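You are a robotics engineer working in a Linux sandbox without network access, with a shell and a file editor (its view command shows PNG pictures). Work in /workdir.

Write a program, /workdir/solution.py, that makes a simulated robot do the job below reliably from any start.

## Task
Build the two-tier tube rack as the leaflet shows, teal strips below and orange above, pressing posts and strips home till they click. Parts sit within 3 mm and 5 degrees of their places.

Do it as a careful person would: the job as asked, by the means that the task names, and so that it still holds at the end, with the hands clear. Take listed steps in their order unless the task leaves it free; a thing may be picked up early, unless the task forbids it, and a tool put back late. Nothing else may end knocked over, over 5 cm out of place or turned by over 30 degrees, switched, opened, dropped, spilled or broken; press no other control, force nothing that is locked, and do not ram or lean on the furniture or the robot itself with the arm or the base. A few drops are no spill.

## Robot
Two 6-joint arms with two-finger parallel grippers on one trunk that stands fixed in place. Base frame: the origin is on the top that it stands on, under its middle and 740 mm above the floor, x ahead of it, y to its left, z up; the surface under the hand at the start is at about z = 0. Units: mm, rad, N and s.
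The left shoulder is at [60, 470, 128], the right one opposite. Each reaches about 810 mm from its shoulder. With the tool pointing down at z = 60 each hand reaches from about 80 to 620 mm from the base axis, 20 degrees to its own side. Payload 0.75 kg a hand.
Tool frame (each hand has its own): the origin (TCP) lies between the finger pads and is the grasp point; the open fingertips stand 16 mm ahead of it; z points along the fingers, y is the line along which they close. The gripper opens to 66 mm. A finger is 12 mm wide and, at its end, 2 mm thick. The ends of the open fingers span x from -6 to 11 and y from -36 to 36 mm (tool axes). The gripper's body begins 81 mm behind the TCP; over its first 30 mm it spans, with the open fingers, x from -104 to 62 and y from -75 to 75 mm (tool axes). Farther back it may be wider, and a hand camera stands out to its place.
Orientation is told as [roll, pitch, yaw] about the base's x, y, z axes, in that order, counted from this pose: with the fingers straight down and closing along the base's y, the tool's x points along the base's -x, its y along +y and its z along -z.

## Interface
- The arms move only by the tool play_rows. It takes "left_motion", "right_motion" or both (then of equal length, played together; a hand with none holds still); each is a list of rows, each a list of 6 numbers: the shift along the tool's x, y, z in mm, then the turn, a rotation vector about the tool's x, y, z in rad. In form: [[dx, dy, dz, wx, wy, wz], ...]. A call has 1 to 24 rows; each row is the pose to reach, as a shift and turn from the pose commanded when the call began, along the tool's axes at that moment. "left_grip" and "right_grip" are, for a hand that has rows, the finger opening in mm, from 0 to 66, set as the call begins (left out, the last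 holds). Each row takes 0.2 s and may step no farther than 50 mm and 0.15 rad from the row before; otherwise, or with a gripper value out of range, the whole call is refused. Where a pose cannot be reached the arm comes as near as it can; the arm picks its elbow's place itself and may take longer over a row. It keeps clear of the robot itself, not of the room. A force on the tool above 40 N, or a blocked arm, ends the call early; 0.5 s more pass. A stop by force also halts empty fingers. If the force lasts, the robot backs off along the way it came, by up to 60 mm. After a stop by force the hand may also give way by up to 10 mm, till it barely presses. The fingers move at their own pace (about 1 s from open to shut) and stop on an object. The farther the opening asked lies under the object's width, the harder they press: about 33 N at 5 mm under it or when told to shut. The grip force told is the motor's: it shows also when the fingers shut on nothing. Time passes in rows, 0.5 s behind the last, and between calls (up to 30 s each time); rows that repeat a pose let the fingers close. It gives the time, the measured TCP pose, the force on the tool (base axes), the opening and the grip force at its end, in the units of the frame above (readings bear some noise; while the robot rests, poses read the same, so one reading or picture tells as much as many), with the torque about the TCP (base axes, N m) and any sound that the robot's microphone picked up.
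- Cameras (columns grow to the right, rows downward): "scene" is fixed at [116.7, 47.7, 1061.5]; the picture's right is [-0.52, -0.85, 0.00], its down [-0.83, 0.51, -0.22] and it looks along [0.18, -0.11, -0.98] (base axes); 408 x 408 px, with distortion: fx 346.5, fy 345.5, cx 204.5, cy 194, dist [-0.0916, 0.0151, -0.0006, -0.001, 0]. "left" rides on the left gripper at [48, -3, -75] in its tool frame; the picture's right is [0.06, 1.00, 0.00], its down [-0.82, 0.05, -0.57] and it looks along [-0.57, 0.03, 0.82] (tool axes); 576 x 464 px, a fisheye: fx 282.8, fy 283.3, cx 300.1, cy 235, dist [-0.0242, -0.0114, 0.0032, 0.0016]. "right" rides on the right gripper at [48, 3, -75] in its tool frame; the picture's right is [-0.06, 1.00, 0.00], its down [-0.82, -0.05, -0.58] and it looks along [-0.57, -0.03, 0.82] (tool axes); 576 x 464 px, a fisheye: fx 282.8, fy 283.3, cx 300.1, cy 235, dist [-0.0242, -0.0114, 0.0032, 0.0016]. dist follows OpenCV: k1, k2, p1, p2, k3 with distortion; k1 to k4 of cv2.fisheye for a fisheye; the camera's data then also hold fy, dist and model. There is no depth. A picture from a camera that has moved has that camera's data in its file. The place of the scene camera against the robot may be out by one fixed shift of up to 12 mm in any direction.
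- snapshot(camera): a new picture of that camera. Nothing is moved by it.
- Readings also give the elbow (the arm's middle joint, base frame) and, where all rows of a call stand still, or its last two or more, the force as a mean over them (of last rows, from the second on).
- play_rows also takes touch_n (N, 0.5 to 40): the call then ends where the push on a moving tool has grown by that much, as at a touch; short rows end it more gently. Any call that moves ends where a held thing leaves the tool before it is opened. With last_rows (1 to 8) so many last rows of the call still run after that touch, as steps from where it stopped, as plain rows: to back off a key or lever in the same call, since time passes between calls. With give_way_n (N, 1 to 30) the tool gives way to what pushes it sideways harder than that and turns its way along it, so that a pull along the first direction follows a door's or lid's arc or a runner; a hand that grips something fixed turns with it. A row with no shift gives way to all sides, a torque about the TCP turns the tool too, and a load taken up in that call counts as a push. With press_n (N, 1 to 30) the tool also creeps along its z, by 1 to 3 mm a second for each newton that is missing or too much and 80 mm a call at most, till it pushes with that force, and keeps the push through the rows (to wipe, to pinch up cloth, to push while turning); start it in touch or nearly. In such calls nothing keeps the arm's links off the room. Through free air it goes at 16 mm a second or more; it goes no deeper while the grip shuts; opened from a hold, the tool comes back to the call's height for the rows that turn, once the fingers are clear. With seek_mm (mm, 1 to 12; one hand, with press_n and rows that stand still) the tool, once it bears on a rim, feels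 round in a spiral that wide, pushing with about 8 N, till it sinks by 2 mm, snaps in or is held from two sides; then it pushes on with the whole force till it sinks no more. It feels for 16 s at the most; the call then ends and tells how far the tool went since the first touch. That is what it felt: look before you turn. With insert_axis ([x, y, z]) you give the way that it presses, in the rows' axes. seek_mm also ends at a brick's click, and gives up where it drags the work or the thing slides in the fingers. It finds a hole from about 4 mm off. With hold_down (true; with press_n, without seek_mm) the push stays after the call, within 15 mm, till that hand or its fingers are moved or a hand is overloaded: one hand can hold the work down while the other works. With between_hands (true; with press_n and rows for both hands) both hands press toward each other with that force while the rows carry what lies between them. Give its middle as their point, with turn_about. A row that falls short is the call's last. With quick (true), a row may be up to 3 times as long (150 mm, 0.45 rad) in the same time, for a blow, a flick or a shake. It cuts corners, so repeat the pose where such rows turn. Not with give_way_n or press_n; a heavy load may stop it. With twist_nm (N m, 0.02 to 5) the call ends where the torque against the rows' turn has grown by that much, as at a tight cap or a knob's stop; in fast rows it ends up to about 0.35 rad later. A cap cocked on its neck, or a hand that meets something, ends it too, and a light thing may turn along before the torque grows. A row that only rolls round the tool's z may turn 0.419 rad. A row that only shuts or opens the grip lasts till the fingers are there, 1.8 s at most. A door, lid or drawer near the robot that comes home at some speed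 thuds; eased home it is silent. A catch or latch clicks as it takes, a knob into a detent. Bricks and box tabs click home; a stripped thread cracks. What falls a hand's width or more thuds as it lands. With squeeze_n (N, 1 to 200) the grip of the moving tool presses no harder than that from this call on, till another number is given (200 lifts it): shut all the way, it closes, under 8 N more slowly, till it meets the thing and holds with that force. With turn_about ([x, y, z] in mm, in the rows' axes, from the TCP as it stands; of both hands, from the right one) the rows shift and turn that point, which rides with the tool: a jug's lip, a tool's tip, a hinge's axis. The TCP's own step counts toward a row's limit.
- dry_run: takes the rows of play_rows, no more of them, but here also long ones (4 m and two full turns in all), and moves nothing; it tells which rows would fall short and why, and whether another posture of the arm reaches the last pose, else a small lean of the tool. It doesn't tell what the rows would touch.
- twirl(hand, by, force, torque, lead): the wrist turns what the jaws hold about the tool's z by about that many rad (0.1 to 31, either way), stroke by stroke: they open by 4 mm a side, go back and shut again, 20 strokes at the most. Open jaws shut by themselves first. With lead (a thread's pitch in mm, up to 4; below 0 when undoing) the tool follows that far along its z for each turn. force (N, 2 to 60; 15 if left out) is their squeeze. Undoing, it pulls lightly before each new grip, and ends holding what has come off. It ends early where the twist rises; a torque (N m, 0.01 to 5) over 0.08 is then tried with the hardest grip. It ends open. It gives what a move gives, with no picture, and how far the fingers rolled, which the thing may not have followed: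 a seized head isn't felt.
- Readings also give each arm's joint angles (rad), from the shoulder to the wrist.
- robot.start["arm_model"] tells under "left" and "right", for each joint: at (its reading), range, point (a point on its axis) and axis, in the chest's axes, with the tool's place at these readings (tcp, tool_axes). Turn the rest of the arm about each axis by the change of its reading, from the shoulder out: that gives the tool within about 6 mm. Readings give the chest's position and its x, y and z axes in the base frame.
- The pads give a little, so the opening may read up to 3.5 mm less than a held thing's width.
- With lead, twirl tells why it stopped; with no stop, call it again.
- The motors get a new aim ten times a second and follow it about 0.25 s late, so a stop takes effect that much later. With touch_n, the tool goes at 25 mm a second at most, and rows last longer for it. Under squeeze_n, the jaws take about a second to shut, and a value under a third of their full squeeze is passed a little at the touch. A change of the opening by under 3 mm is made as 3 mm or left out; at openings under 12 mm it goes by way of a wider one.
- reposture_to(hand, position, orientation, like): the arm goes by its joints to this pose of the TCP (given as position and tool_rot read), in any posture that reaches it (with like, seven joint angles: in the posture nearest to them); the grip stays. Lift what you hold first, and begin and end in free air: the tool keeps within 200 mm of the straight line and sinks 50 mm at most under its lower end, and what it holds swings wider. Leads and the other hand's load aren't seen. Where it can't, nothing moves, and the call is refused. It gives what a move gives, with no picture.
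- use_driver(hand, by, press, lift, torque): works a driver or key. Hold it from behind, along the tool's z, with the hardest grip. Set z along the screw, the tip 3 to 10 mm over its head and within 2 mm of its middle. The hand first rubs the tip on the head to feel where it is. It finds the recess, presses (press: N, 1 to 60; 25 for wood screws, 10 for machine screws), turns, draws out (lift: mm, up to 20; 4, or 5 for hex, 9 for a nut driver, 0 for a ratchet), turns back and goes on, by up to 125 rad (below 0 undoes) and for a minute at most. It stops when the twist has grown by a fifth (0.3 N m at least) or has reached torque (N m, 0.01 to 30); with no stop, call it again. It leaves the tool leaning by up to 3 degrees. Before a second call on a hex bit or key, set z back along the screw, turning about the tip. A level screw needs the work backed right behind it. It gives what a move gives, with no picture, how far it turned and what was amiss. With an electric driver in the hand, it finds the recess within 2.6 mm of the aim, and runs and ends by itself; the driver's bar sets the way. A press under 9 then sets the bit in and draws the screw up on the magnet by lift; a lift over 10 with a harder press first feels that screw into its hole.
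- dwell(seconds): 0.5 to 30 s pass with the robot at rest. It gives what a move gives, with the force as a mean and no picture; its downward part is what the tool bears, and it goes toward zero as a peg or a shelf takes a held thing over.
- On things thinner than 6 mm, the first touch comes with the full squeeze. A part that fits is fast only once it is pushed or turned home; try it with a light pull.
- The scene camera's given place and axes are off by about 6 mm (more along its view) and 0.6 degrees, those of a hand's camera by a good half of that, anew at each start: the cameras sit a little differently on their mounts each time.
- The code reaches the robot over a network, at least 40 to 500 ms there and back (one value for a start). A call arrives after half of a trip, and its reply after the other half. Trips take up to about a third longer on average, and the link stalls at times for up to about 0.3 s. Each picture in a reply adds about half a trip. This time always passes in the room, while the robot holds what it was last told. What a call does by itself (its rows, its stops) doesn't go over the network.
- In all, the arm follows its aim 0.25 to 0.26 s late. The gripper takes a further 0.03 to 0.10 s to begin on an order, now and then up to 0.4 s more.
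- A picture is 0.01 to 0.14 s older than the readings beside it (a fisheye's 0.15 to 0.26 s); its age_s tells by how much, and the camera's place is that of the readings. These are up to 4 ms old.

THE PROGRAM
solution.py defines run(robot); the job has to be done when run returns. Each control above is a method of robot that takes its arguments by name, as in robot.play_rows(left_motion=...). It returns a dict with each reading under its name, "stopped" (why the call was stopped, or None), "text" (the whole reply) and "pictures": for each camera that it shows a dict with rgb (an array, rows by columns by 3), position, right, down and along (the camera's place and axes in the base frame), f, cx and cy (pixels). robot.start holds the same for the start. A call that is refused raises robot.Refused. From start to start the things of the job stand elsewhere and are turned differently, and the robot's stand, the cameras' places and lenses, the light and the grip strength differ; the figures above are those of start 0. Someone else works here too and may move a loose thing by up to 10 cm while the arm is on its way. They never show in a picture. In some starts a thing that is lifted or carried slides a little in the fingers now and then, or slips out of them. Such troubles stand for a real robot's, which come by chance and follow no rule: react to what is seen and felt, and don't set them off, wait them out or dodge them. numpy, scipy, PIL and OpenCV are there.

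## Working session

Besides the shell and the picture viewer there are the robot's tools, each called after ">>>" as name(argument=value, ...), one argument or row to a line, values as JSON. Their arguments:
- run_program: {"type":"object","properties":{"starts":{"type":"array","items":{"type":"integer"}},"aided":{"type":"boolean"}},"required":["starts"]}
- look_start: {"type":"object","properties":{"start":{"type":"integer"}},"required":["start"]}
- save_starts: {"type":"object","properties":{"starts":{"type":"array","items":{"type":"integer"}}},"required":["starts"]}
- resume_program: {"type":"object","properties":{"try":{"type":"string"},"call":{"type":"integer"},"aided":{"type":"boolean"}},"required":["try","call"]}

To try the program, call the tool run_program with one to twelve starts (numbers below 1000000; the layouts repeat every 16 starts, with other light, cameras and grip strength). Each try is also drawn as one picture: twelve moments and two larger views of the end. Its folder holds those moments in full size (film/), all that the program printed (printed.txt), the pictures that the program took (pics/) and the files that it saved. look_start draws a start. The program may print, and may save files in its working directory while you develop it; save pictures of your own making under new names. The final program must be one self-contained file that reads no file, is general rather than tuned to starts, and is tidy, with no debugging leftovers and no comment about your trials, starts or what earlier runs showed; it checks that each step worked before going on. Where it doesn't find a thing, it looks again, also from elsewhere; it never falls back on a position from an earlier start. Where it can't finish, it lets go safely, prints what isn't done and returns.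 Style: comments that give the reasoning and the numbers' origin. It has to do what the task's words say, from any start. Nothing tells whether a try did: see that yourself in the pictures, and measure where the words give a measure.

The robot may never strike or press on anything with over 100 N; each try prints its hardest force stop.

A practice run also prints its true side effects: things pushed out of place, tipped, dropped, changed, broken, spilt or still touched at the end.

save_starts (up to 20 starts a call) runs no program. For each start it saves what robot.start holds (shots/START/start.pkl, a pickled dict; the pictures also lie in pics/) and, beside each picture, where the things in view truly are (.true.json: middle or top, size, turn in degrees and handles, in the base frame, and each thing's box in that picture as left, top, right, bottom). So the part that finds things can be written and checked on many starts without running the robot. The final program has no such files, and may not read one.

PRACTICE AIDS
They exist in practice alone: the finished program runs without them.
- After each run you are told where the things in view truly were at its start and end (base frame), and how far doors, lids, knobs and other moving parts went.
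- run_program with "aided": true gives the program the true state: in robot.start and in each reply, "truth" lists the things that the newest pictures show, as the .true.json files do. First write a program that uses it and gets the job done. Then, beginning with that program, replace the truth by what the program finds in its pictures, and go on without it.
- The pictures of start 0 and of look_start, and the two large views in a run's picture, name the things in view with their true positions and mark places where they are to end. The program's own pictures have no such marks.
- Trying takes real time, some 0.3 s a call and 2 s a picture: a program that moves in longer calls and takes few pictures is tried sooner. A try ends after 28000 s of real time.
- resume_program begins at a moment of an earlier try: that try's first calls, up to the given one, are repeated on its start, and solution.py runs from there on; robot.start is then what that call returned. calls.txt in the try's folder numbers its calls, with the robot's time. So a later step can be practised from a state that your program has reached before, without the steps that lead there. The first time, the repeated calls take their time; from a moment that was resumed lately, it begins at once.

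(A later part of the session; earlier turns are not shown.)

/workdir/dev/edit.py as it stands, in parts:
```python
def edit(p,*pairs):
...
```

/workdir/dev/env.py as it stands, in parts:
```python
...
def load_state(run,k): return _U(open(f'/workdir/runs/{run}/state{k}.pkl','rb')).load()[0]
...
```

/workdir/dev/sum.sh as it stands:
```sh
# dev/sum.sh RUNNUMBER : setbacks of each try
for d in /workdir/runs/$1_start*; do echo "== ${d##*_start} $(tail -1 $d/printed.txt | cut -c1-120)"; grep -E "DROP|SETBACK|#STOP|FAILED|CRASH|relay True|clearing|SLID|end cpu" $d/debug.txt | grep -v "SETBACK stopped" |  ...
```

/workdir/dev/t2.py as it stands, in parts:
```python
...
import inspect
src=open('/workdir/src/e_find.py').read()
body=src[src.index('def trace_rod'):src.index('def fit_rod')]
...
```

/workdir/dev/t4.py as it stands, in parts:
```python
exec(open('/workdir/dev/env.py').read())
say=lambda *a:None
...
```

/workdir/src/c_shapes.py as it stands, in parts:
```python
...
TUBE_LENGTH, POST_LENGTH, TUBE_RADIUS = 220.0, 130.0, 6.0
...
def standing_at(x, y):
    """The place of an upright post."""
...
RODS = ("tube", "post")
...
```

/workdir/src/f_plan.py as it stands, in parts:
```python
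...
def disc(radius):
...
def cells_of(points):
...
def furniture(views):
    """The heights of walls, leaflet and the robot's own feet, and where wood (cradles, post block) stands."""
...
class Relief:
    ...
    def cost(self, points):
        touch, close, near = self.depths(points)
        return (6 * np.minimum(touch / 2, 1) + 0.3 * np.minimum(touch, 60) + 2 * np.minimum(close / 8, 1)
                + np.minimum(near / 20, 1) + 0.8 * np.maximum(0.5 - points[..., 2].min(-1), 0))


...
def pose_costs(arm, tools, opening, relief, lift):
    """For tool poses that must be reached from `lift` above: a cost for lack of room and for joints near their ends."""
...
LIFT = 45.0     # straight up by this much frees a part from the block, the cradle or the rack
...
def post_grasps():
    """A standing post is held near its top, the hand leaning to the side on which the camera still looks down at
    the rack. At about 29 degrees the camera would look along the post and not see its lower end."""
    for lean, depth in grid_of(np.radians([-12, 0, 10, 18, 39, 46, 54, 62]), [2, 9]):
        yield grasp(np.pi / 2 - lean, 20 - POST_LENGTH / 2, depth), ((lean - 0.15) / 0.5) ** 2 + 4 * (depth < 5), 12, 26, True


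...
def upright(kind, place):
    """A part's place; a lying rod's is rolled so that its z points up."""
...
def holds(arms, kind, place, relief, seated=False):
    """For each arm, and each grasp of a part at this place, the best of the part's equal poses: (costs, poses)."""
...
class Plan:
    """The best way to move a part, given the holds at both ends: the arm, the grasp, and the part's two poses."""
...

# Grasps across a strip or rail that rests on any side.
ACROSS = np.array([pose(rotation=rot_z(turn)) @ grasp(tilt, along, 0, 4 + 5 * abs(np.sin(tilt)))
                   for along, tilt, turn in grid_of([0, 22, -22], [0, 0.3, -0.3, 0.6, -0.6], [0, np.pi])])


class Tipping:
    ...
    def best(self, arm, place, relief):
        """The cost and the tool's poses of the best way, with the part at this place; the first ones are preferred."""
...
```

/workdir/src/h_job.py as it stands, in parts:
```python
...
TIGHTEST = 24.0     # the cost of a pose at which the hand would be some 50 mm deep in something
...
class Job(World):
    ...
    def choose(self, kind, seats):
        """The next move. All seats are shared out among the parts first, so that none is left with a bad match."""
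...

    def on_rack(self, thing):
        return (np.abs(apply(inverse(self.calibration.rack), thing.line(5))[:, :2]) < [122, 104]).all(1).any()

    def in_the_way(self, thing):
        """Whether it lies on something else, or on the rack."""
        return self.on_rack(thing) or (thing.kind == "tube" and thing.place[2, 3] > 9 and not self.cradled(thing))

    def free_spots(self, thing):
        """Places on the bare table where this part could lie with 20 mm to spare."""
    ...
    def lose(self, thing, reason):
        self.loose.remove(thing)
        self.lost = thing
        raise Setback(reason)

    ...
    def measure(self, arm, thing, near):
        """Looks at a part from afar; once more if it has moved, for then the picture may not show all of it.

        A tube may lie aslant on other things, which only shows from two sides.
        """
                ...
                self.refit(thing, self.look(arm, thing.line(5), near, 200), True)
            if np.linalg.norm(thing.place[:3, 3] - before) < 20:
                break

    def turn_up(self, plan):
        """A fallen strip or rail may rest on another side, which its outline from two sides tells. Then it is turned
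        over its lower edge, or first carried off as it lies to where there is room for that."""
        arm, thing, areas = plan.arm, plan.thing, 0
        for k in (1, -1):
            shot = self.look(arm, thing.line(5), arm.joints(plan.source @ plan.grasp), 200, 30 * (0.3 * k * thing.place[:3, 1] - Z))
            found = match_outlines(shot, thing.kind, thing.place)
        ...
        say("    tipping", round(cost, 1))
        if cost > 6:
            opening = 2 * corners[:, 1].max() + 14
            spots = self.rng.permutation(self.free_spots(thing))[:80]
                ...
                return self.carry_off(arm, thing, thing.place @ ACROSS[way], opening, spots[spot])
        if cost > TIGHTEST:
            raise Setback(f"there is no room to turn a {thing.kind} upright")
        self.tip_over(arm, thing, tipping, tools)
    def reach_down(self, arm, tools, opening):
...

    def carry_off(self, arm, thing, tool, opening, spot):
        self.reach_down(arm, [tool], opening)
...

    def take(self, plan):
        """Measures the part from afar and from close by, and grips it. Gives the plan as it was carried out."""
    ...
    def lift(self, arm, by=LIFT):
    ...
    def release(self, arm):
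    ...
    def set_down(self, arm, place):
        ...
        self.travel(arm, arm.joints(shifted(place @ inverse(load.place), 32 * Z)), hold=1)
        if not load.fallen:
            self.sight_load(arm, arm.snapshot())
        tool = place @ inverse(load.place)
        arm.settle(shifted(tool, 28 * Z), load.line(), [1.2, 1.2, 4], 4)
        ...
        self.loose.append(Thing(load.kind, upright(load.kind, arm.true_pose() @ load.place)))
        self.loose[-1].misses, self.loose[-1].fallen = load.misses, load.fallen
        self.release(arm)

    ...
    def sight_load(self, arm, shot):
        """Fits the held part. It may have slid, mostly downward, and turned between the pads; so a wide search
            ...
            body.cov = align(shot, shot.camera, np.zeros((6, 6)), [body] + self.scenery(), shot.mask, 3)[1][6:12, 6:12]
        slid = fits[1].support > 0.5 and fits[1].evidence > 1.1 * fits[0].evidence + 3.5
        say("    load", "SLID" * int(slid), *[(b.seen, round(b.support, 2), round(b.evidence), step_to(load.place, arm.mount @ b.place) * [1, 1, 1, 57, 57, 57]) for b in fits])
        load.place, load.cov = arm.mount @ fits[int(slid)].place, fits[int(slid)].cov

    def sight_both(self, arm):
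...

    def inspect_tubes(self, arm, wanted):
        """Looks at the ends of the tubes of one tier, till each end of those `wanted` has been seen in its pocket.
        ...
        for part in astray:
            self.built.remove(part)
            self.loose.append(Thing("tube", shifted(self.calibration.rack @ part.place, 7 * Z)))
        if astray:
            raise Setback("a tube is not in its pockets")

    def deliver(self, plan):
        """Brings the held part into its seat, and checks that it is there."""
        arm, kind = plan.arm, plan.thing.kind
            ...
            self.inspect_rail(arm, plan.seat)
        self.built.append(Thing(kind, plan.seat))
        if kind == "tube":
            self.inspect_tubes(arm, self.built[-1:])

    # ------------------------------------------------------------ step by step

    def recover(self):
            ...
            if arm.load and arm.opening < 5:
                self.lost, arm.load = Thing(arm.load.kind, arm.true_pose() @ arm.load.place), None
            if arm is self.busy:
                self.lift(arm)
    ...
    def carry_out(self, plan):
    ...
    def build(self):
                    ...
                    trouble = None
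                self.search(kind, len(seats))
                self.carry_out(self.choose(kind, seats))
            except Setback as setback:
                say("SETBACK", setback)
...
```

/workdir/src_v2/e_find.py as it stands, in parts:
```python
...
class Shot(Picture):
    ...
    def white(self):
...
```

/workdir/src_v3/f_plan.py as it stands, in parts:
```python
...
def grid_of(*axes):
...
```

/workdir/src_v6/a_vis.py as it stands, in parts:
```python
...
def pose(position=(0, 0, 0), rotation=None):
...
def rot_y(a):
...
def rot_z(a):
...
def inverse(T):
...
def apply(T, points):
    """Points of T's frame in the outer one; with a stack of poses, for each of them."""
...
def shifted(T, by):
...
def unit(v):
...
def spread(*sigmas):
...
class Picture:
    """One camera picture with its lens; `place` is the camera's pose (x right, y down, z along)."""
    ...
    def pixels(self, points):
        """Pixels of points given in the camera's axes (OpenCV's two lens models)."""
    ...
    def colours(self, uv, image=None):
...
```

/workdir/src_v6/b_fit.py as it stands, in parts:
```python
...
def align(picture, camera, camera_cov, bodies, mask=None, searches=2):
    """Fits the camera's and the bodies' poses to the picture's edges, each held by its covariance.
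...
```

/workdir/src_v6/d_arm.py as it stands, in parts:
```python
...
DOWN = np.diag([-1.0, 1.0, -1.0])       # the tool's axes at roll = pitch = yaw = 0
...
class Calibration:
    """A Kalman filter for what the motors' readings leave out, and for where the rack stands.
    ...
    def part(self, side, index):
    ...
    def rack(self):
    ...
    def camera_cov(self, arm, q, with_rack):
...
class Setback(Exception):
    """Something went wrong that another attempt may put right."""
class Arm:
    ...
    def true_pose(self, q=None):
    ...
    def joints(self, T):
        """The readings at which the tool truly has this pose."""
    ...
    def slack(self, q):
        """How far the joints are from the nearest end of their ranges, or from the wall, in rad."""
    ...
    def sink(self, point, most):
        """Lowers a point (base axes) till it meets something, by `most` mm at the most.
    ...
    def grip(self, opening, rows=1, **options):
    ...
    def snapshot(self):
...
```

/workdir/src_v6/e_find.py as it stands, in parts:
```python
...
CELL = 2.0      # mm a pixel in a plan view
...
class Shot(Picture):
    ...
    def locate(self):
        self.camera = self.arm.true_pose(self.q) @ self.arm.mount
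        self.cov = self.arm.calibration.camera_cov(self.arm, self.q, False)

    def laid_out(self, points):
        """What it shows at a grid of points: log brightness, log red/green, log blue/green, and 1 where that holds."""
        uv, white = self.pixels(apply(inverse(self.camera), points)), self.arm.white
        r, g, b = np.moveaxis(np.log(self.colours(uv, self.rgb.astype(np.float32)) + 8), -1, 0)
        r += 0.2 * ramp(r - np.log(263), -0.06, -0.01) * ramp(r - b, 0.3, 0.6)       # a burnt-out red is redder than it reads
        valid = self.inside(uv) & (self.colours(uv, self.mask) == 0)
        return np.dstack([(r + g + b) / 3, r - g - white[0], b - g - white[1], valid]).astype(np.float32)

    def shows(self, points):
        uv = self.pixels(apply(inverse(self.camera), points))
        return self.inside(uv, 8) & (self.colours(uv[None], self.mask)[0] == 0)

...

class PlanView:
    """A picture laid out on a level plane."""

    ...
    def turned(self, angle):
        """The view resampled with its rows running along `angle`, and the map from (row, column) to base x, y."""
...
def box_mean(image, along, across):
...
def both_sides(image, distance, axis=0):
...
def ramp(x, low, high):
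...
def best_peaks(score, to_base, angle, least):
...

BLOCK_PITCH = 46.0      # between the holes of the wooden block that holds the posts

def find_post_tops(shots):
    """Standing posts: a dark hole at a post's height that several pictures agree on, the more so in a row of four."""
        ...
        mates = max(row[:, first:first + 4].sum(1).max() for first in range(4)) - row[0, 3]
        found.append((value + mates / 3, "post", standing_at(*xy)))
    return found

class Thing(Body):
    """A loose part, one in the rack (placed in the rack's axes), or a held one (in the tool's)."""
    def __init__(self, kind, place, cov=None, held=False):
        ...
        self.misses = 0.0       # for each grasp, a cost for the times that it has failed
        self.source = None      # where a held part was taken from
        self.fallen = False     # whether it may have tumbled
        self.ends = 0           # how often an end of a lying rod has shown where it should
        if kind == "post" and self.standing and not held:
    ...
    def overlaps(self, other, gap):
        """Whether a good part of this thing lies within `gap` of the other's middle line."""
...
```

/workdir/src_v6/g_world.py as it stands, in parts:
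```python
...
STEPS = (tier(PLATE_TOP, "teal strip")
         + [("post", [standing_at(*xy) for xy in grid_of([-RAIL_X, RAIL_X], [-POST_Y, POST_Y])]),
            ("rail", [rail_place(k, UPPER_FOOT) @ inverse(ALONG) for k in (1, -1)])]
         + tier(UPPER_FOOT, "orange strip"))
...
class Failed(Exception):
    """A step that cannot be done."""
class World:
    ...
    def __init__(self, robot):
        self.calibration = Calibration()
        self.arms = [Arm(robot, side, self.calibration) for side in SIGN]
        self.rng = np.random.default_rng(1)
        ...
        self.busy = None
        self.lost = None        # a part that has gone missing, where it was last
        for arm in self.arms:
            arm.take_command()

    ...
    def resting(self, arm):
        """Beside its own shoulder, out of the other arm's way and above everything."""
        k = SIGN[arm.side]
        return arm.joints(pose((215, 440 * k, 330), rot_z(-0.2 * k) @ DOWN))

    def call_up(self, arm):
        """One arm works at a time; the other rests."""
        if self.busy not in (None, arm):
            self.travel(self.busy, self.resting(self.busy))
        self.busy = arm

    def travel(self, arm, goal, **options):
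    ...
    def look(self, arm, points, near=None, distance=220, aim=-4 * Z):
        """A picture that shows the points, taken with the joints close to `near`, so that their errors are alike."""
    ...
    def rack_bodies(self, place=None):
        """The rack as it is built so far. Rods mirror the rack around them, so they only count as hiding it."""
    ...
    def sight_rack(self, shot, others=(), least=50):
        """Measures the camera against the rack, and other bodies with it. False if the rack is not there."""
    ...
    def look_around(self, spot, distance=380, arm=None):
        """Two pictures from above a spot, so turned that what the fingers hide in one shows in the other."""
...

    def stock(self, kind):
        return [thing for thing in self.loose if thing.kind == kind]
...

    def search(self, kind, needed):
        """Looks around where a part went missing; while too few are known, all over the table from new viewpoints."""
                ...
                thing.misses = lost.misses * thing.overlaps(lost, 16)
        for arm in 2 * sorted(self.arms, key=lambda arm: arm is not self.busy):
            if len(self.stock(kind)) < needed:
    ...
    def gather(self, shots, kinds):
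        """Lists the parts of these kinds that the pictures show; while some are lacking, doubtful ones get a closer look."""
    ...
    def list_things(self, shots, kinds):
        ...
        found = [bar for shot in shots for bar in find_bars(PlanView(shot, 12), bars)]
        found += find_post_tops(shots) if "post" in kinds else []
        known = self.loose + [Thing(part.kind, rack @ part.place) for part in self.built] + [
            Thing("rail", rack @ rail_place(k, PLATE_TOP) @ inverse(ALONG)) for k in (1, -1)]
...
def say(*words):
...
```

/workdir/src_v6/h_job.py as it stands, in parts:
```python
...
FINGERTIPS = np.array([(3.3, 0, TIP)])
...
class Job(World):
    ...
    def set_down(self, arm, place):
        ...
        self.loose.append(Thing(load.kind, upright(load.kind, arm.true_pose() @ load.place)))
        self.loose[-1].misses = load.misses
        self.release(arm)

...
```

```bash
cd /workdir; grep -n "^def \|^class " src/b_fit.py; sed -n '/^class Body/,/^def /p' src/b_fit.py; sed -n '/^def align/,$p' src/b_fit.py
```

```text
12:class Shape:
88:class Body:
105:def contrast(material, behind, kind, folded):
127:def visible_edges(picture, camera, bodies, mask=None, inset=BAND_INSET):
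190:def edge_strength(picture, edges, reach):
209:def edge_peaks(strength):
220:def best_step(moves, worth, weight, offset, start, rng):
246:def nearest_peaks(weight, offset, shift, blur):
254:def shares_found(across, found):
261:def align(picture, camera, camera_cov, bodies, mask=None, searches=2):
class Body:
    """Shapes that move as one, with their pose and its covariance (steps as in `nudged`).

    A body that is `carried` has its pose in the camera's axes. One with no covariance stays where it
    is, and one that is not `traced` only hides others.
    """

    def __init__(self, pieces, place, cov=None, carried=False, traced=True):
        self.pieces, self.place, self.cov = pieces, place, cov
        self.carried, self.traced = carried, traced
        self.seen = self.support = self.firmness = self.evidence = 0


GREY = np.full(3, 1 / 3)
HUE = {TEAL: np.array([-1.0, 0.5, 0.5]), ORANGE: np.array([1.0, -0.3, -0.7])}


def contrast(material, behind, kind, folded):
def align(picture, camera, camera_cov, bodies, mask=None, searches=2):
    """Fits the camera's and the bodies' poses to the picture's edges, each held by its covariance.

    The bodies are changed in place. Returns the camera's pose and the covariance of all steps, the
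    camera's first.
    """
    covs = [camera_cov] + [np.zeros((6, 6)) if b.cov is None else b.cov for b in bodies]
    root = np.diag([0.0] * 6 * len(covs) + [BAND_DOUBT])
    for i, cov in enumerate(covs):
        values, vectors = np.linalg.eigh(cov)
        root[6 * i:6 * i + 6, 6 * i:6 * i + 6] = vectors * np.sqrt(np.maximum(values, 0))
    root = root[:, np.abs(root).sum(0) > 0]
    priors = [camera] + [b.place for b in bodies]
    state, rng = np.zeros(root.shape[1]), np.random.default_rng(0)
    normal = np.eye(len(state))
    for turn in range(searches + 2):
        edges = visible_edges(picture, camera, bodies, mask, BAND_INSET + root[-1] @ state)
        if len(edges["uv"]) < 8:
            for body in bodies:
                body.seen = body.support = body.firmness = body.evidence = 0
            break
        moves = edges["moves"] @ root
        doubt = np.percentile(np.linalg.norm(moves, axis=1), 98)
        reach = int(np.clip(2.5 * doubt / (1 + turn), 5, 45)) if turn < searches else 5
        weight, offset = edge_peaks(edge_strength(picture, edges, reach))
        step = best_step(moves, edges["worth"], weight, offset, state, rng) if turn < searches else np.zeros(len(state))
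        for blur in (1.5, 1.2, 1.0, 1.0):
            target, trust = nearest_peaks(weight, offset, moves @ step, blur)
            # Neighbouring points err alike, so each counts as if it were good to 1 pixel only.
            weighted = moves * (trust * edges["worth"])[:, None]
            normal = weighted.T @ moves + np.eye(len(state))
            step = np.linalg.solve(normal, target @ weighted - state)
        state = state + step
        poses = [nudged(T, s) for T, s in zip(priors, (root[:-1] @ state).reshape(-1, 6))]
        camera = poses[0]
        for i, body in enumerate(bodies):
            mine = edges["owner"] == i
            body.place, body.seen, body.evidence = poses[1 + i], int(mine.sum()), trust[mine] @ edges["worth"][mine]
            body.support, body.firmness = shares_found(edges["across"][mine], trust[mine] > 0.25)
    return camera, root @ np.linalg.solve(normal, root.T)
```

```bash
cd /workdir; awk '$1>=364 && $1<=420' runs/024_start85/debug.txt | grep -v "candidate\|sink\|  rack \|rod \|press" | cut -c1-170 | head -24; ls runs/024_start85 | grep "fit0608"; python3 - <<'EOF'
import cv2,numpy as np
d='/workdir/runs/024_start85/'
cv2.imwrite('/workdir/pics/m.png',np.hstack([cv2.imread(d+f'fit0608_{k}.jpg')[100:600,150:750] for k in (1,2)]))
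EOF
```

```text
369 post [ 0.  16.8] right [ 341.8 -301.5   16.1] cost 18.4 seat [-105.   87.   71.] grasp [ 0.6  0.  -0.8] [-46.4   0.    7.6]
369   relay False 18.4 right [446.7 124.3  71. ]
372     refit 0.8 [ 6.7  6.8 -3. ] [ 348.5 -294.7   13.1] [-0.6  0.1]
374     refit 0.56 [ 6.7  0.6 19.8] [ 355.2 -294.1   32.9] [-3.5  0. ]
376     refit 0.91 [-4.6  7.5  5.6] [ 350.6 -286.6   38.5] [-1.9  0.1]
378     refit 0.9 [-0.6 -1.3 -8.1] [ 349.9 -287.9   30.4] [-9.5  0.3]
381     refit 0.82 [-2.6  0.3  3.7] [ 347.3 -287.6   34.1] [-9.1 -0.1]
384     at grasp [ 0.1 -0.2 -0.4] [ 3.2  1.1 -1.7] 26.0
385     closed 11.2 32.9 [ 0.2 -0.5 -0.4]
388     load  (41, 0.46, 22, array([-0.6,  0. ,  0.4, -0. ,  0.4, -0. ])) (39, 0.51, 22, array([-0.8,  0. , -0.2, -0.1,  1. , -0. ]))
390     load  (41, 0.37, 21, array([-0.2,  0.1,  0.1, -0.1,  0. ,  0.1])) (46, 0.43, 24, array([ 0.1, -0. ,  2.4, -0. , -2.1, -0.1]))
392     load  (41, 0.41, 20, array([-0.2,  0. , -0.1, -0. ,  0.2, -0. ])) (46, 0.39, 22, array([-0.1,  0.1,  3. , -0. , -2.4,  0.1]))
397     over [0. 0. 0.] [-0.6  0.1 24.6]
399       down [-0.1  1.1 19.7] [1.2 3.4 4.7]
402     load  (42, 0.52, 25, array([-0.3, -0.1,  0.8,  0. , -0.6, -0.1])) (42, 0.48, 25, array([-0.2, -0.1,  0.8,  0. , -0.7, -0.1]))
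406     over [-0.  0.  0.] [-1.4  0.7 24.8]
409       down [ 0.7  0.8 19.8] [ -6.7 -15.9  -0.3]
412     load  (43, 0.56, 25, array([-0.2,  0.1,  0.4, -0. , -0.3,  0.1])) (43, 0.44, 24, array([ 0.1,  0.1,  0.3, -0. , -0.3,  0.1]))
417     over [ 0.1 -1.3  0. ] [ 0.6  0.1 25.5]
420       down [ 0.8  1.5 19.7] [ -5.9 -11.4   1.7]
fit0608_0.jpg
fit0608_1.jpg
fit0608_2.jpg
```

View /workdir/pics/m.png

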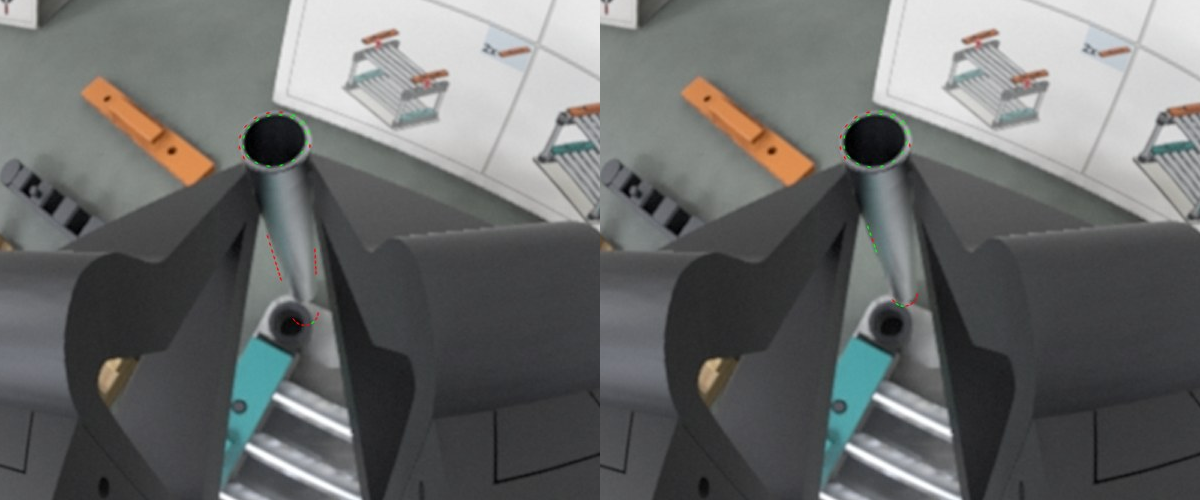

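```bash
cd /workdir; cat > /tmp/l.py <<'EOF'
import re,glob,numpy as np
for d in sorted(glob.glob('/workdir/runs/02[24]_*')+glob.glob('/workdir/runs/019_*')):
    kind=None; n=0; out=[]
    for l in open(d+'/debug.txt'):
        m=re.match(r'\d+ (tube|post|rail|teal strip|orange strip) \[',l)
        if m: kind=m[1]
        if ' load ' in l:
            t=re.findall(r'\((\d+), ([\d.]+), (\d+), array\(\[([^\]]*)\]',l)
            if len(t)<2: continue
            (s0,u0,e0,a0),(s1,u1,e1,a1)=[(int(a),float(b),int(c),np.array(eval(d_))) for a,b,c,d_ in t]
            n+=1
            if 'SLID' not in l and u1>u0+0.15 and e1>0.9*e0 and u1>0.6: out.append(f"{l.split()[0]}:{kind[:4]}:{u0}>{u1}:{np.abs(a1-a0)[[0,2,4]].round(1)}")
    print(d[-11:],n,len(out),*out[:4])
EOF
python3 /tmp/l.py | cut -c1-220
```

```text
019_start48 74 0
019_start49 72 0
019_start50 19 0
019_start51 79 0
019_start52 78 0
019_start53 59 0
019_start54 17 0
019_start57 55 0
019_start58 69 2 338:post:0.62>0.81:[2.2 0.4 0.2] 617:tube:0.67>0.84:[0.5 2.7 1.5]
019_start61 94 0
019_start62 76 1 113:tube:0.72>0.89:[1.5 4.  2.4]
019_start63 60 0
022_start48 60 0
022_start50 70 4 795:oran:0.68>0.84:[0.8 0.  0.5] 797:oran:0.68>0.84:[0.7 0.  0.5] 804:oran:0.7>0.87:[0.6 0.  0.6] 811:oran:0.68>0.85:[0.7 0.  0.5]
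022_start54 151 2 700:tube:0.59>0.76:[1.2 3.5 1.6] 1131:tube:0.49>0.73:[0.3 2.2 1. ]
022_start55 52 2 60:tube:0.51>0.75:[1.  4.5 2.6] 290:post:0.59>0.75:[1.4 0.4 0.2]
022_start56 61 0
022_start59 56 1 372:post:0.53>0.72:[4.1 0.9 0.4]
022_start60 64 0
022_start67 61 0
022_start68 181 2 57:tube:0.58>0.74:[1.6 4.2 1.9] 314:post:0.53>0.69:[2.4 0.8 0.6]
022_start73 110 2 728:post:0.5>0.66:[0.7 0.5 0.5] 730:post:0.44>0.62:[1.4 0.4 0.4]
024_start80 85 1 1145:tube:0.38>0.63:[1.7 1.7 1.4]
024_start81 32 0
024_start82 52 0
024_start83 69 0
024_start84 39 1 165:tube:0.49>0.75:[1.1 5.7 3.3]
024_start85 52 2 583:post:0.53>0.73:[0.4 4.7 3.9] 608:post:0.45>0.69:[0.6 4.7 3.8]
```

```bash
cd /workdir; cat > /tmp/e.py <<'EOF'
exec(open('/workdir/dev/edit.py').read())
edit('e_find.py',
('''        self.cov = self.arm.calibration.camera_cov(self.arm, self.q, False)
''','''        self.cov, self.white = self.arm.calibration.camera_cov(self.arm, self.q, False), self.arm.white
'''),
("        uv, white = self.pixels(apply(inverse(self.camera), points)), self.arm.white\n","        uv = self.pixels(apply(inverse(self.camera), points))\n"),
("r - g - white[0], b - g - white[1], valid]","r - g - self.white[0], b - g - self.white[1], valid]"),
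('''class PlanView:
''','''class SceneShot(Shot):
    """A picture of the fixed camera, whose stated place is off by some 12 mm and 0.6 degrees."""

    def __init__(self, data):
        Picture.__init__(self, data)
        self.camera, self.cov = self.place, spread(10, 10, 12, 0.01, 0.01, 0.01)
        self.mask, self.white = np.zeros((self.height, self.width), np.uint8), np.zeros(2)


class PlanView:
'''),
('''BLOCK_PITCH = 46.0''','''class Change:
    """What differs between two pictures from the same place, leaving out where a part was in the first of them."""

    def __init__(self, before, after, line):
        self.shots, self.camera = (before, after), after.camera
        line = apply(inverse(before.camera), line)
        width = int(2 * 17 * before.focal[0] / np.linalg.norm(line, axis=1).min())      # 17 mm to each side
        cv2.polylines(before.mask, [np.rint(before.pixels(line)).astype(np.int32)], False, 1, width)

    def laid_out(self, points):
        """As for a picture; but the first value tells how surely something has changed, from 0 to 1."""
        before, after = (shot.laid_out(points) for shot in self.shots)
        valid = before[..., 3] * after[..., 3]
        # The grain is about even in the root of the brightness, where it comes to 0.2 at most.
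        step = np.exp(np.maximum(before, after)[..., :1] / 2) / 2 * (after - before)
        change = np.linalg.norm(cv2.GaussianBlur(step[..., :3], (0, 0), 1), axis=-1)
        return np.dstack([ramp(change, 0.4, 1.6) * valid, step[..., 1:3], valid]).astype(np.float32)


def find_newcomer(changes, length):
    """The place of a bar that has turned up, or None. The first change, seen from above, gives the plane in which it
    lies; the others, seen from the sides, its height at each end."""
    view, eye, found = PlanView(changes[0], 10), changes[0].camera[:3, 3], []
    for angle in np.arange(0, np.pi, np.pi / 120):
        image, to_base = view.turned(angle)
        core = box_mean(image[..., 0], 0.9 * length, 10)
        found += best_peaks(core - 0.5 * np.mean(both_sides(core, 24), 0), to_base, angle, 0.25)
    if not found:
        return None
    score, xy, angle = max(found, key=lambda f: f[0])
    # It may look longer, for being high, or shorter, for lying aslant: so its middle is that of all that has changed.
    along = np.arange(-0.7, 0.7, 0.01) * length
    ground = apply(pose((*xy, 10), rot_z(angle)), grid_of(along, np.arange(-12, 12.1, CELL), [0]).reshape(13, -1, 3))
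    weights = np.minimum(changes[0].laid_out(ground)[..., 0], 0.7)
    middle = np.average(ground.reshape(-1, 3), 0, weights.ravel())
    line = middle + np.outer(np.linspace(-0.45, 0.45, 49) * length, rot_z(angle)[:, 0])

    heights = np.arange(0, 180, CELL)
    plane = line + (eye - line) * ((heights - 10) / (eye[2] - 10))[:, None, None]
    votes = cv2.GaussianBlur(sum(change.laid_out(plane)[..., 0] for change in changes[1:]), (0, 0), 1.5)
    ends = grid_of(*[np.arange(2, len(heights), 0.5)] * 2)
    at = np.dstack(np.broadcast_arrays(np.arange(49), np.linspace(*ends.T, 49, axis=1)))
    fits = changes[0].shots[0].colours(at, votes).mean(1) - 0.0004 * ends.sum(1)     # where nothing shows, it lies low
    a, b = (line[i] + (eye - line[i]) * (CELL * row - 10) / (eye[2] - 10) for i, row in zip((0, -1), ends[fits.argmax()]))
    say("  newcomer", round(score, 2), round(fits.max(), 2), a, b)
    return pose((a + b) / 2, rot_z(np.arctan2(*(b - a)[1::-1])) @ rot_y(-np.arcsin(unit(b - a)[2])))


BLOCK_PITCH = 46.0'''),
('''        found.append((value + mates / 3, "post", standing_at(*xy)))
''','''        found.append((value + mates / 3, "post", standing_at(*xy)))
'''),
('''        self.source = None      # where a held part was taken from
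        self.fallen = False     # whether it may have tumbled
''','''        self.source = None      # where it was before it was taken or went missing
        self.fallen = False     # whether it may have tumbled
        self.perched = False    # whether it has fallen on something; then its place is that of its middle line
'''),
)
edit('f_plan.py',
("grid_of(np.radians([-12, 0, 10, 18, 39, 46, 54, 62]), [2, 9]):","grid_of(np.radians([-12, 0, 10, 18, 39, 46, 54, 62]), [3.5, 9]):"),
("+ 4 * (depth < 5), 12, 26, True","+ 3 * (depth < 5), 12, 26, True"),
("+ 0.8 * np.maximum(0.5 - points","+ 1.5 * np.maximum(0.5 - points"),
('''# Grasps across a strip or rail that rests on any side.
ACROSS = np.array([pose(rotation=rot_z(turn)) @ grasp(tilt, along, 0, 4 + 5 * abs(np.sin(tilt)))
                   for along, tilt, turn in grid_of([0, 22, -22], [0, 0.3, -0.3, 0.6, -0.6], [0, np.pi])])
''','''def grasps_across(length):
    """Grasps for a bar that rests on any side, the fingertips reaching down to its x axis; and what speaks against them."""
    ways = grid_of(np.linspace(-0.27, 0.27, 7) * length, [0, 0.3, -0.3, 0.6, -0.6], [0, np.pi])
    return (np.array([pose(rotation=rot_z(turn)) @ grasp(tilt, along, 0, 5 * abs(np.sin(tilt))) for along, tilt, turn in ways]),
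            (ways / [0.15 * length, 0.5, np.inf]) ** 2 @ np.ones(3))
'''))
edit('g_world.py',
('''        self.lost = None        # a part that has gone missing, where it was last
''','''        self.lost = None        # a part that has gone missing, where it was last
        self.watched = None     # the pictures of all three cameras from before the last move
'''),
('''        """Beside its own shoulder, out of the other arm's way and above everything."""''',
 '''        """Beside its own shoulder, out of the other arm's way and above everything; its camera faces the table's middle."""'''),
("rot_z(-0.2 * k) @ DOWN))","rot_z(-1.15 * k) @ DOWN))"),
('''        """One arm works at a time; the other rests."""
        if self.busy not in (None, arm):
            self.travel(self.busy, self.resting(self.busy))
''','''        """One arm works at a time, or none; the other rests."""
        if self.busy not in (None, arm):
            self.travel(self.busy, self.resting(self.busy), hold=1, grip=None if self.busy.load else 66)
'''),
(('''    def search(self, kind, needed):''','''        for arm in 2 * sorted'''),
'''    def watch(self):
        """With the arms at rest, each camera takes a picture. Should a part go missing, the next ones show where it went."""
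        self.call_up(None)
        before = self.watched
        self.watched = [SceneShot(self.robot.snapshot(camera="scene")["pictures"]["scene"])] + [arm.snapshot() for arm in self.arms]
        if self.lost:
            lost, self.lost = self.lost, None
            self.find_again(lost, before)

    def find_again(self, lost, before):
        """Looks for a change in the shape of the lost part; failing that, for the part itself where it was last."""
        kind, known, scene = lost.kind, len(self.loose), self.watched[0]
        before[0].camera = scene.camera = align(scene, scene.camera, scene.cov, self.rack_bodies(), None, 3)[0]
        for shot in self.watched[1:]:
            self.sight_rack(shot)
        for shot in before[1:] + self.watched[1:]:
            shot.locate()
        line = Thing(kind, lost.source).line(9) + 8 * Z * (kind not in RODS)
        place = find_newcomer([Change(*pair, line) for pair in zip(before, self.watched)], lost.length)
        if place is not None:
            thing = Thing(kind, place)
            thing.perched = self.on_rack(thing) or kind != "tube" and thing.line()[:, 2].max() > 30
            if not thing.perched and kind not in RODS:
                thing.place = pose(place[:3, 3] * [1, 1, 0], rot_z(np.arctan2(place[1, 0], place[0, 0])))
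            thing.fallen = True
            self.loose.append(thing)
        else:
            self.gather(self.look_around(lost.place[:3, 3]), [kind])
        for thing in self.loose[known:]:
            thing.misses = lost.misses * thing.overlaps(lost, 16)

    def search(self, kind, needed):
        """While too few are known, looks all over the table from new viewpoints."""
'''),
('''        self.calibration = Calibration()
        self.arms =''','''        self.robot, self.calibration = robot, Calibration()
        self.arms ='''),
('''        found += find_post_tops(shots) if "post" in kinds else []
''','''        if "post" in kinds:     # they stand in a wooden block
            wood = cv2.dilate(furniture([PlanView(shot, 20) for shot in shots])[1].astype(np.uint8), disc(8))
            found += [top for top in find_post_tops(shots) if wood[tuple(cells_of(top[2][:3, 3]))]]
'''),
('''    def stock(self, kind):''','''    def on_rack(self, thing):
        return (np.abs(apply(inverse(self.calibration.rack), thing.line(9))[:, :2]) < [122, 104]).all(1).any()

    def stock(self, kind):'''),
)
edit('h_job.py',
(('''    def on_rack(self, thing):''','''    def in_the_way'''),''),
('''        self.loose.remove(thing)
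        self.lost = thing
''','''        self.loose.remove(thing)
        self.lost, thing.source = thing, thing.place
'''),
(('''        if cost > 6:
            opening = 2''','''        if cost > TIGHTEST:
            raise Setback(f"there is no room to turn'''),
'''        if cost > 6 and self.carry_off(thing, shifted(thing.place, 4 * Z), 2 * corners[:, 1].max() + 14, min(cost, TIGHTEST),
                                       lambda arm, spot: tipping.best(arm, spot, relief)[0]):
            return
'''),
(('''    def carry_off(self, arm, thing, tool, opening, spot):''','''    def take(self, plan):'''),
'''    def carry_off(self, thing, line, opening, limit, drawback):
        """Grips a part as it lies, with the fingertips down to the x axis of `line`, and lays it on the bare table.

        False if there is no way that costs less than the limit, with the drawback of the spot for that arm counted in.
        """
        relief, (grasps, dislike) = self.relief(thing), grasps_across(thing.length)
        spots = self.rng.permutation(self.free_spots(thing))[:60]
        spots = shifted(np.r_[spots, spots @ pose(rotation=rot_z(np.pi))], -spots[0, 2, 3] * Z)
        options = []
        for arm in self.arms:
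            first = pose_costs(arm, line @ grasps, opening, relief, LIFT) + dislike
            for spot in spots if first.min() < limit else []:
                costs = first + pose_costs(arm, shifted(spot, 6 * Z) @ grasps, opening, relief, LIFT) + drawback(arm, spot)
                options.append((costs.min(), arm, grasps[costs.argmin()], spot))
        cost, arm, grasp, spot = min(options, key=lambda option: option[0], default=(np.inf,) * 4)
        say("    carrying", round(cost, 1))
        if cost >= limit:
            return False
        if self.on_rack(thing):
            self.sight_rack(self.look(arm, thing.line(5), arm.joints(line @ grasp), 200))
        self.call_up(arm)
        self.reach_down(arm, [line @ grasp], opening)
        arm.grip(0, 5)
        say("    gripped", arm.opening, apply(inverse(line), apply(arm.true_pose(), FINGERTIPS[0])), arm.force)
        self.loose.remove(thing)
        arm.load = Thing(thing.kind, inverse(arm.true_pose()) @ line, held=True)
        arm.load.source = thing.place
        self.lift(arm)
        self.travel(arm, arm.joints(shifted(spot, 28 * Z) @ inverse(arm.load.place)), hold=1)
        arm.sink(spot[:3, 3], 30)
        self.lost, self.lost.source = Thing(thing.kind, spot), thing.place
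        self.release(arm)
        return True

    def take_down(self, thing):
        """A part that has fallen on the rack or on other things is laid on the table first."""
        ends = holds(self.arms, thing.kind, self.calibration.rack @ dict(STEPS)[thing.kind][0], self.relief(thing), seated=True)
        relief = self.relief(thing, finished=True)

        def drawback(arm, spot):
            place = shifted(spot, TUBE_RADIUS * Z * (thing.kind in RODS))
            return min(Plan(thing, holds([arm], thing.kind, place, relief), ends).cost, 12)

        opening = 27 if thing.kind in RODS else 44
        if not self.carry_off(thing, shifted(upright("tube", thing.place), -3.5 * Z), opening, TIGHTEST + 12, drawback):
            raise Failed(f"a {thing.kind} has fallen where the hands cannot get at it")

'''),
('''        if not load.fallen:
            self.sight_load(arm, arm.snapshot())
''','''        self.sight_load(arm, arm.snapshot())
'''),
("        self.loose[-1].misses, self.loose[-1].fallen = load.misses, load.fallen\n","        self.loose[-1].misses = load.misses\n"),
('''                self.lost, arm.load = Thing(arm.load.kind, arm.true_pose() @ arm.load.place), None
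''','''                self.lost, arm.load = arm.load, None
                self.lost.place = arm.true_pose() @ self.lost.place
'''),
('''                self.search(kind, len(seats))
                self.carry_out(self.choose(kind, seats))
''','''                self.watch()
                if perched := [thing for thing in self.loose if thing.perched]:
                    self.take_down(perched[0])
                else:
                    self.search(kind, len(seats))
                    self.carry_out(self.choose(kind, seats))
'''),
('''        slid = fits[1].support > 0.5 and fits[1].evidence > 1.1 * fits[0].evidence + 3.5
''','''        slid = fits[1].support > 0.5 and fits[1].evidence > 1.1 * fits[0].evidence + 3.5
        # Of a post between the fingers, more or less shows with its lean: there, the share of edges found counts too.
        slid |= load.kind == "post" and fits[1].support > fits[0].support + 0.17 and fits[1].evidence > 0.9 * fits[0].evidence
'''),
('''            if np.linalg.norm(thing.place[:3, 3] - before) < 20:
                break
''','''            if np.linalg.norm(thing.place[:3, 3] - before) < 20:
                break
        if thing.kind == "post" and not thing.standing:     # its slant has to be known well, as it is on the bare table
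            thing.perched = thing.line()[:, 2].max() > 13
            if thing.perched:
                raise Setback("a post lies on something")
            thing.place = pose(thing.place[:3, 3], rot_z(np.arctan2(thing.place[1, 0], thing.place[0, 0])))
            thing.cov[4] = thing.cov[:, 4] = 0
'''),
)
EOF
python3 /tmp/e.py; sed -i 's/_P_DROP = .*/_P_DROP = {"tube": 0.25, "post": 0.35, "rail": 0.55, "teal strip": 0.5, "orange strip": 0.5}/' dev/x_slip.py; python3 dev/build.py dev/x_slip.py; cat > /tmp/t.py <<'EOF'
exec(open('/workdir/dev/env.py').read())
job=load_state('022_start48',3)
for a in job.arms: print(job.resting(a), a.slack(job.resting(a)))
for kind in ('tube','rail','orange strip'):
    thing=job.stock(kind)[0]; thing.place=job.calibration.rack@pose((0,10,38),rot_z(0.5)); thing.perched=True
    job.look=lambda *a,**k: (_ for _ in ()).throw(StopIteration())
    t0=time.time()
    try: job.take_down(thing)
    except Exception as e: print(repr(e))
    print(time.time()-t0); job.loose.remove(thing)
EOF
python3 /tmp/t.py
```

```text
[-0.21 -0.4   1.56  0.01  1.98  1.  ] 0.10499549111842876
[ 0.17 -0.4   1.56  0.02  2.02 -0.95] 0.05668161755883583
    carrying 1.0
StopIteration()
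5.5992820262908936
    carrying 3.4
StopIteration()
0.7680618762969971
    carrying 4.0
StopIteration()
1.1014046669006348
```

```bash
cd /workdir; cat > /tmp/e.py <<'EOF'
exec(open('/workdir/dev/edit.py').read())
edit('h_job.py',
("spots @ pose(rotation=rot_z(np.pi))], -spots[0, 2, 3] * Z)","spots @ pose(rotation=rot_z(np.pi))], -TUBE_RADIUS * Z * (thing.kind in RODS))"),
('''            self.built.remove(part)
            self.loose.append(Thing("tube", shifted(self.calibration.rack @ part.place, 7 * Z)))
''','''            self.built.remove(part)
            part.place, part.perched = self.calibration.rack @ part.place, True
            if part is newest:
                self.lost = part
            else:
                self.loose.append(part)
'''),
("def inspect_tubes(self, arm, wanted):","def inspect_tubes(self, arm, wanted, newest=None):"),
('''        self.built.append(Thing(kind, plan.seat))
        if kind == "tube":
            self.inspect_tubes(arm, self.built[-1:])
''','''        self.built.append(Thing(kind, plan.seat))
        self.built[-1].source = plan.source
        if kind == "tube":
            self.inspect_tubes(arm, self.built[-1:], self.built[-1])
'''))
edit('g_world.py',
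('''            self.loose.append(thing)
        else:
            self.gather(self.look_around(lost''','''            self.loose.append(thing)
        elif lost.perched:
            self.loose.append(lost)
        else:
            self.gather(self.look_around(lost'''))
EOF
python3 /tmp/e.py; sed -i 's/grep -E "DROP|/grep -E "DROP|newcomer|carrying|gripped|/' dev/sum.sh;  python3 dev/build.py dev/x_slip.py
```

```text
(no output)
```

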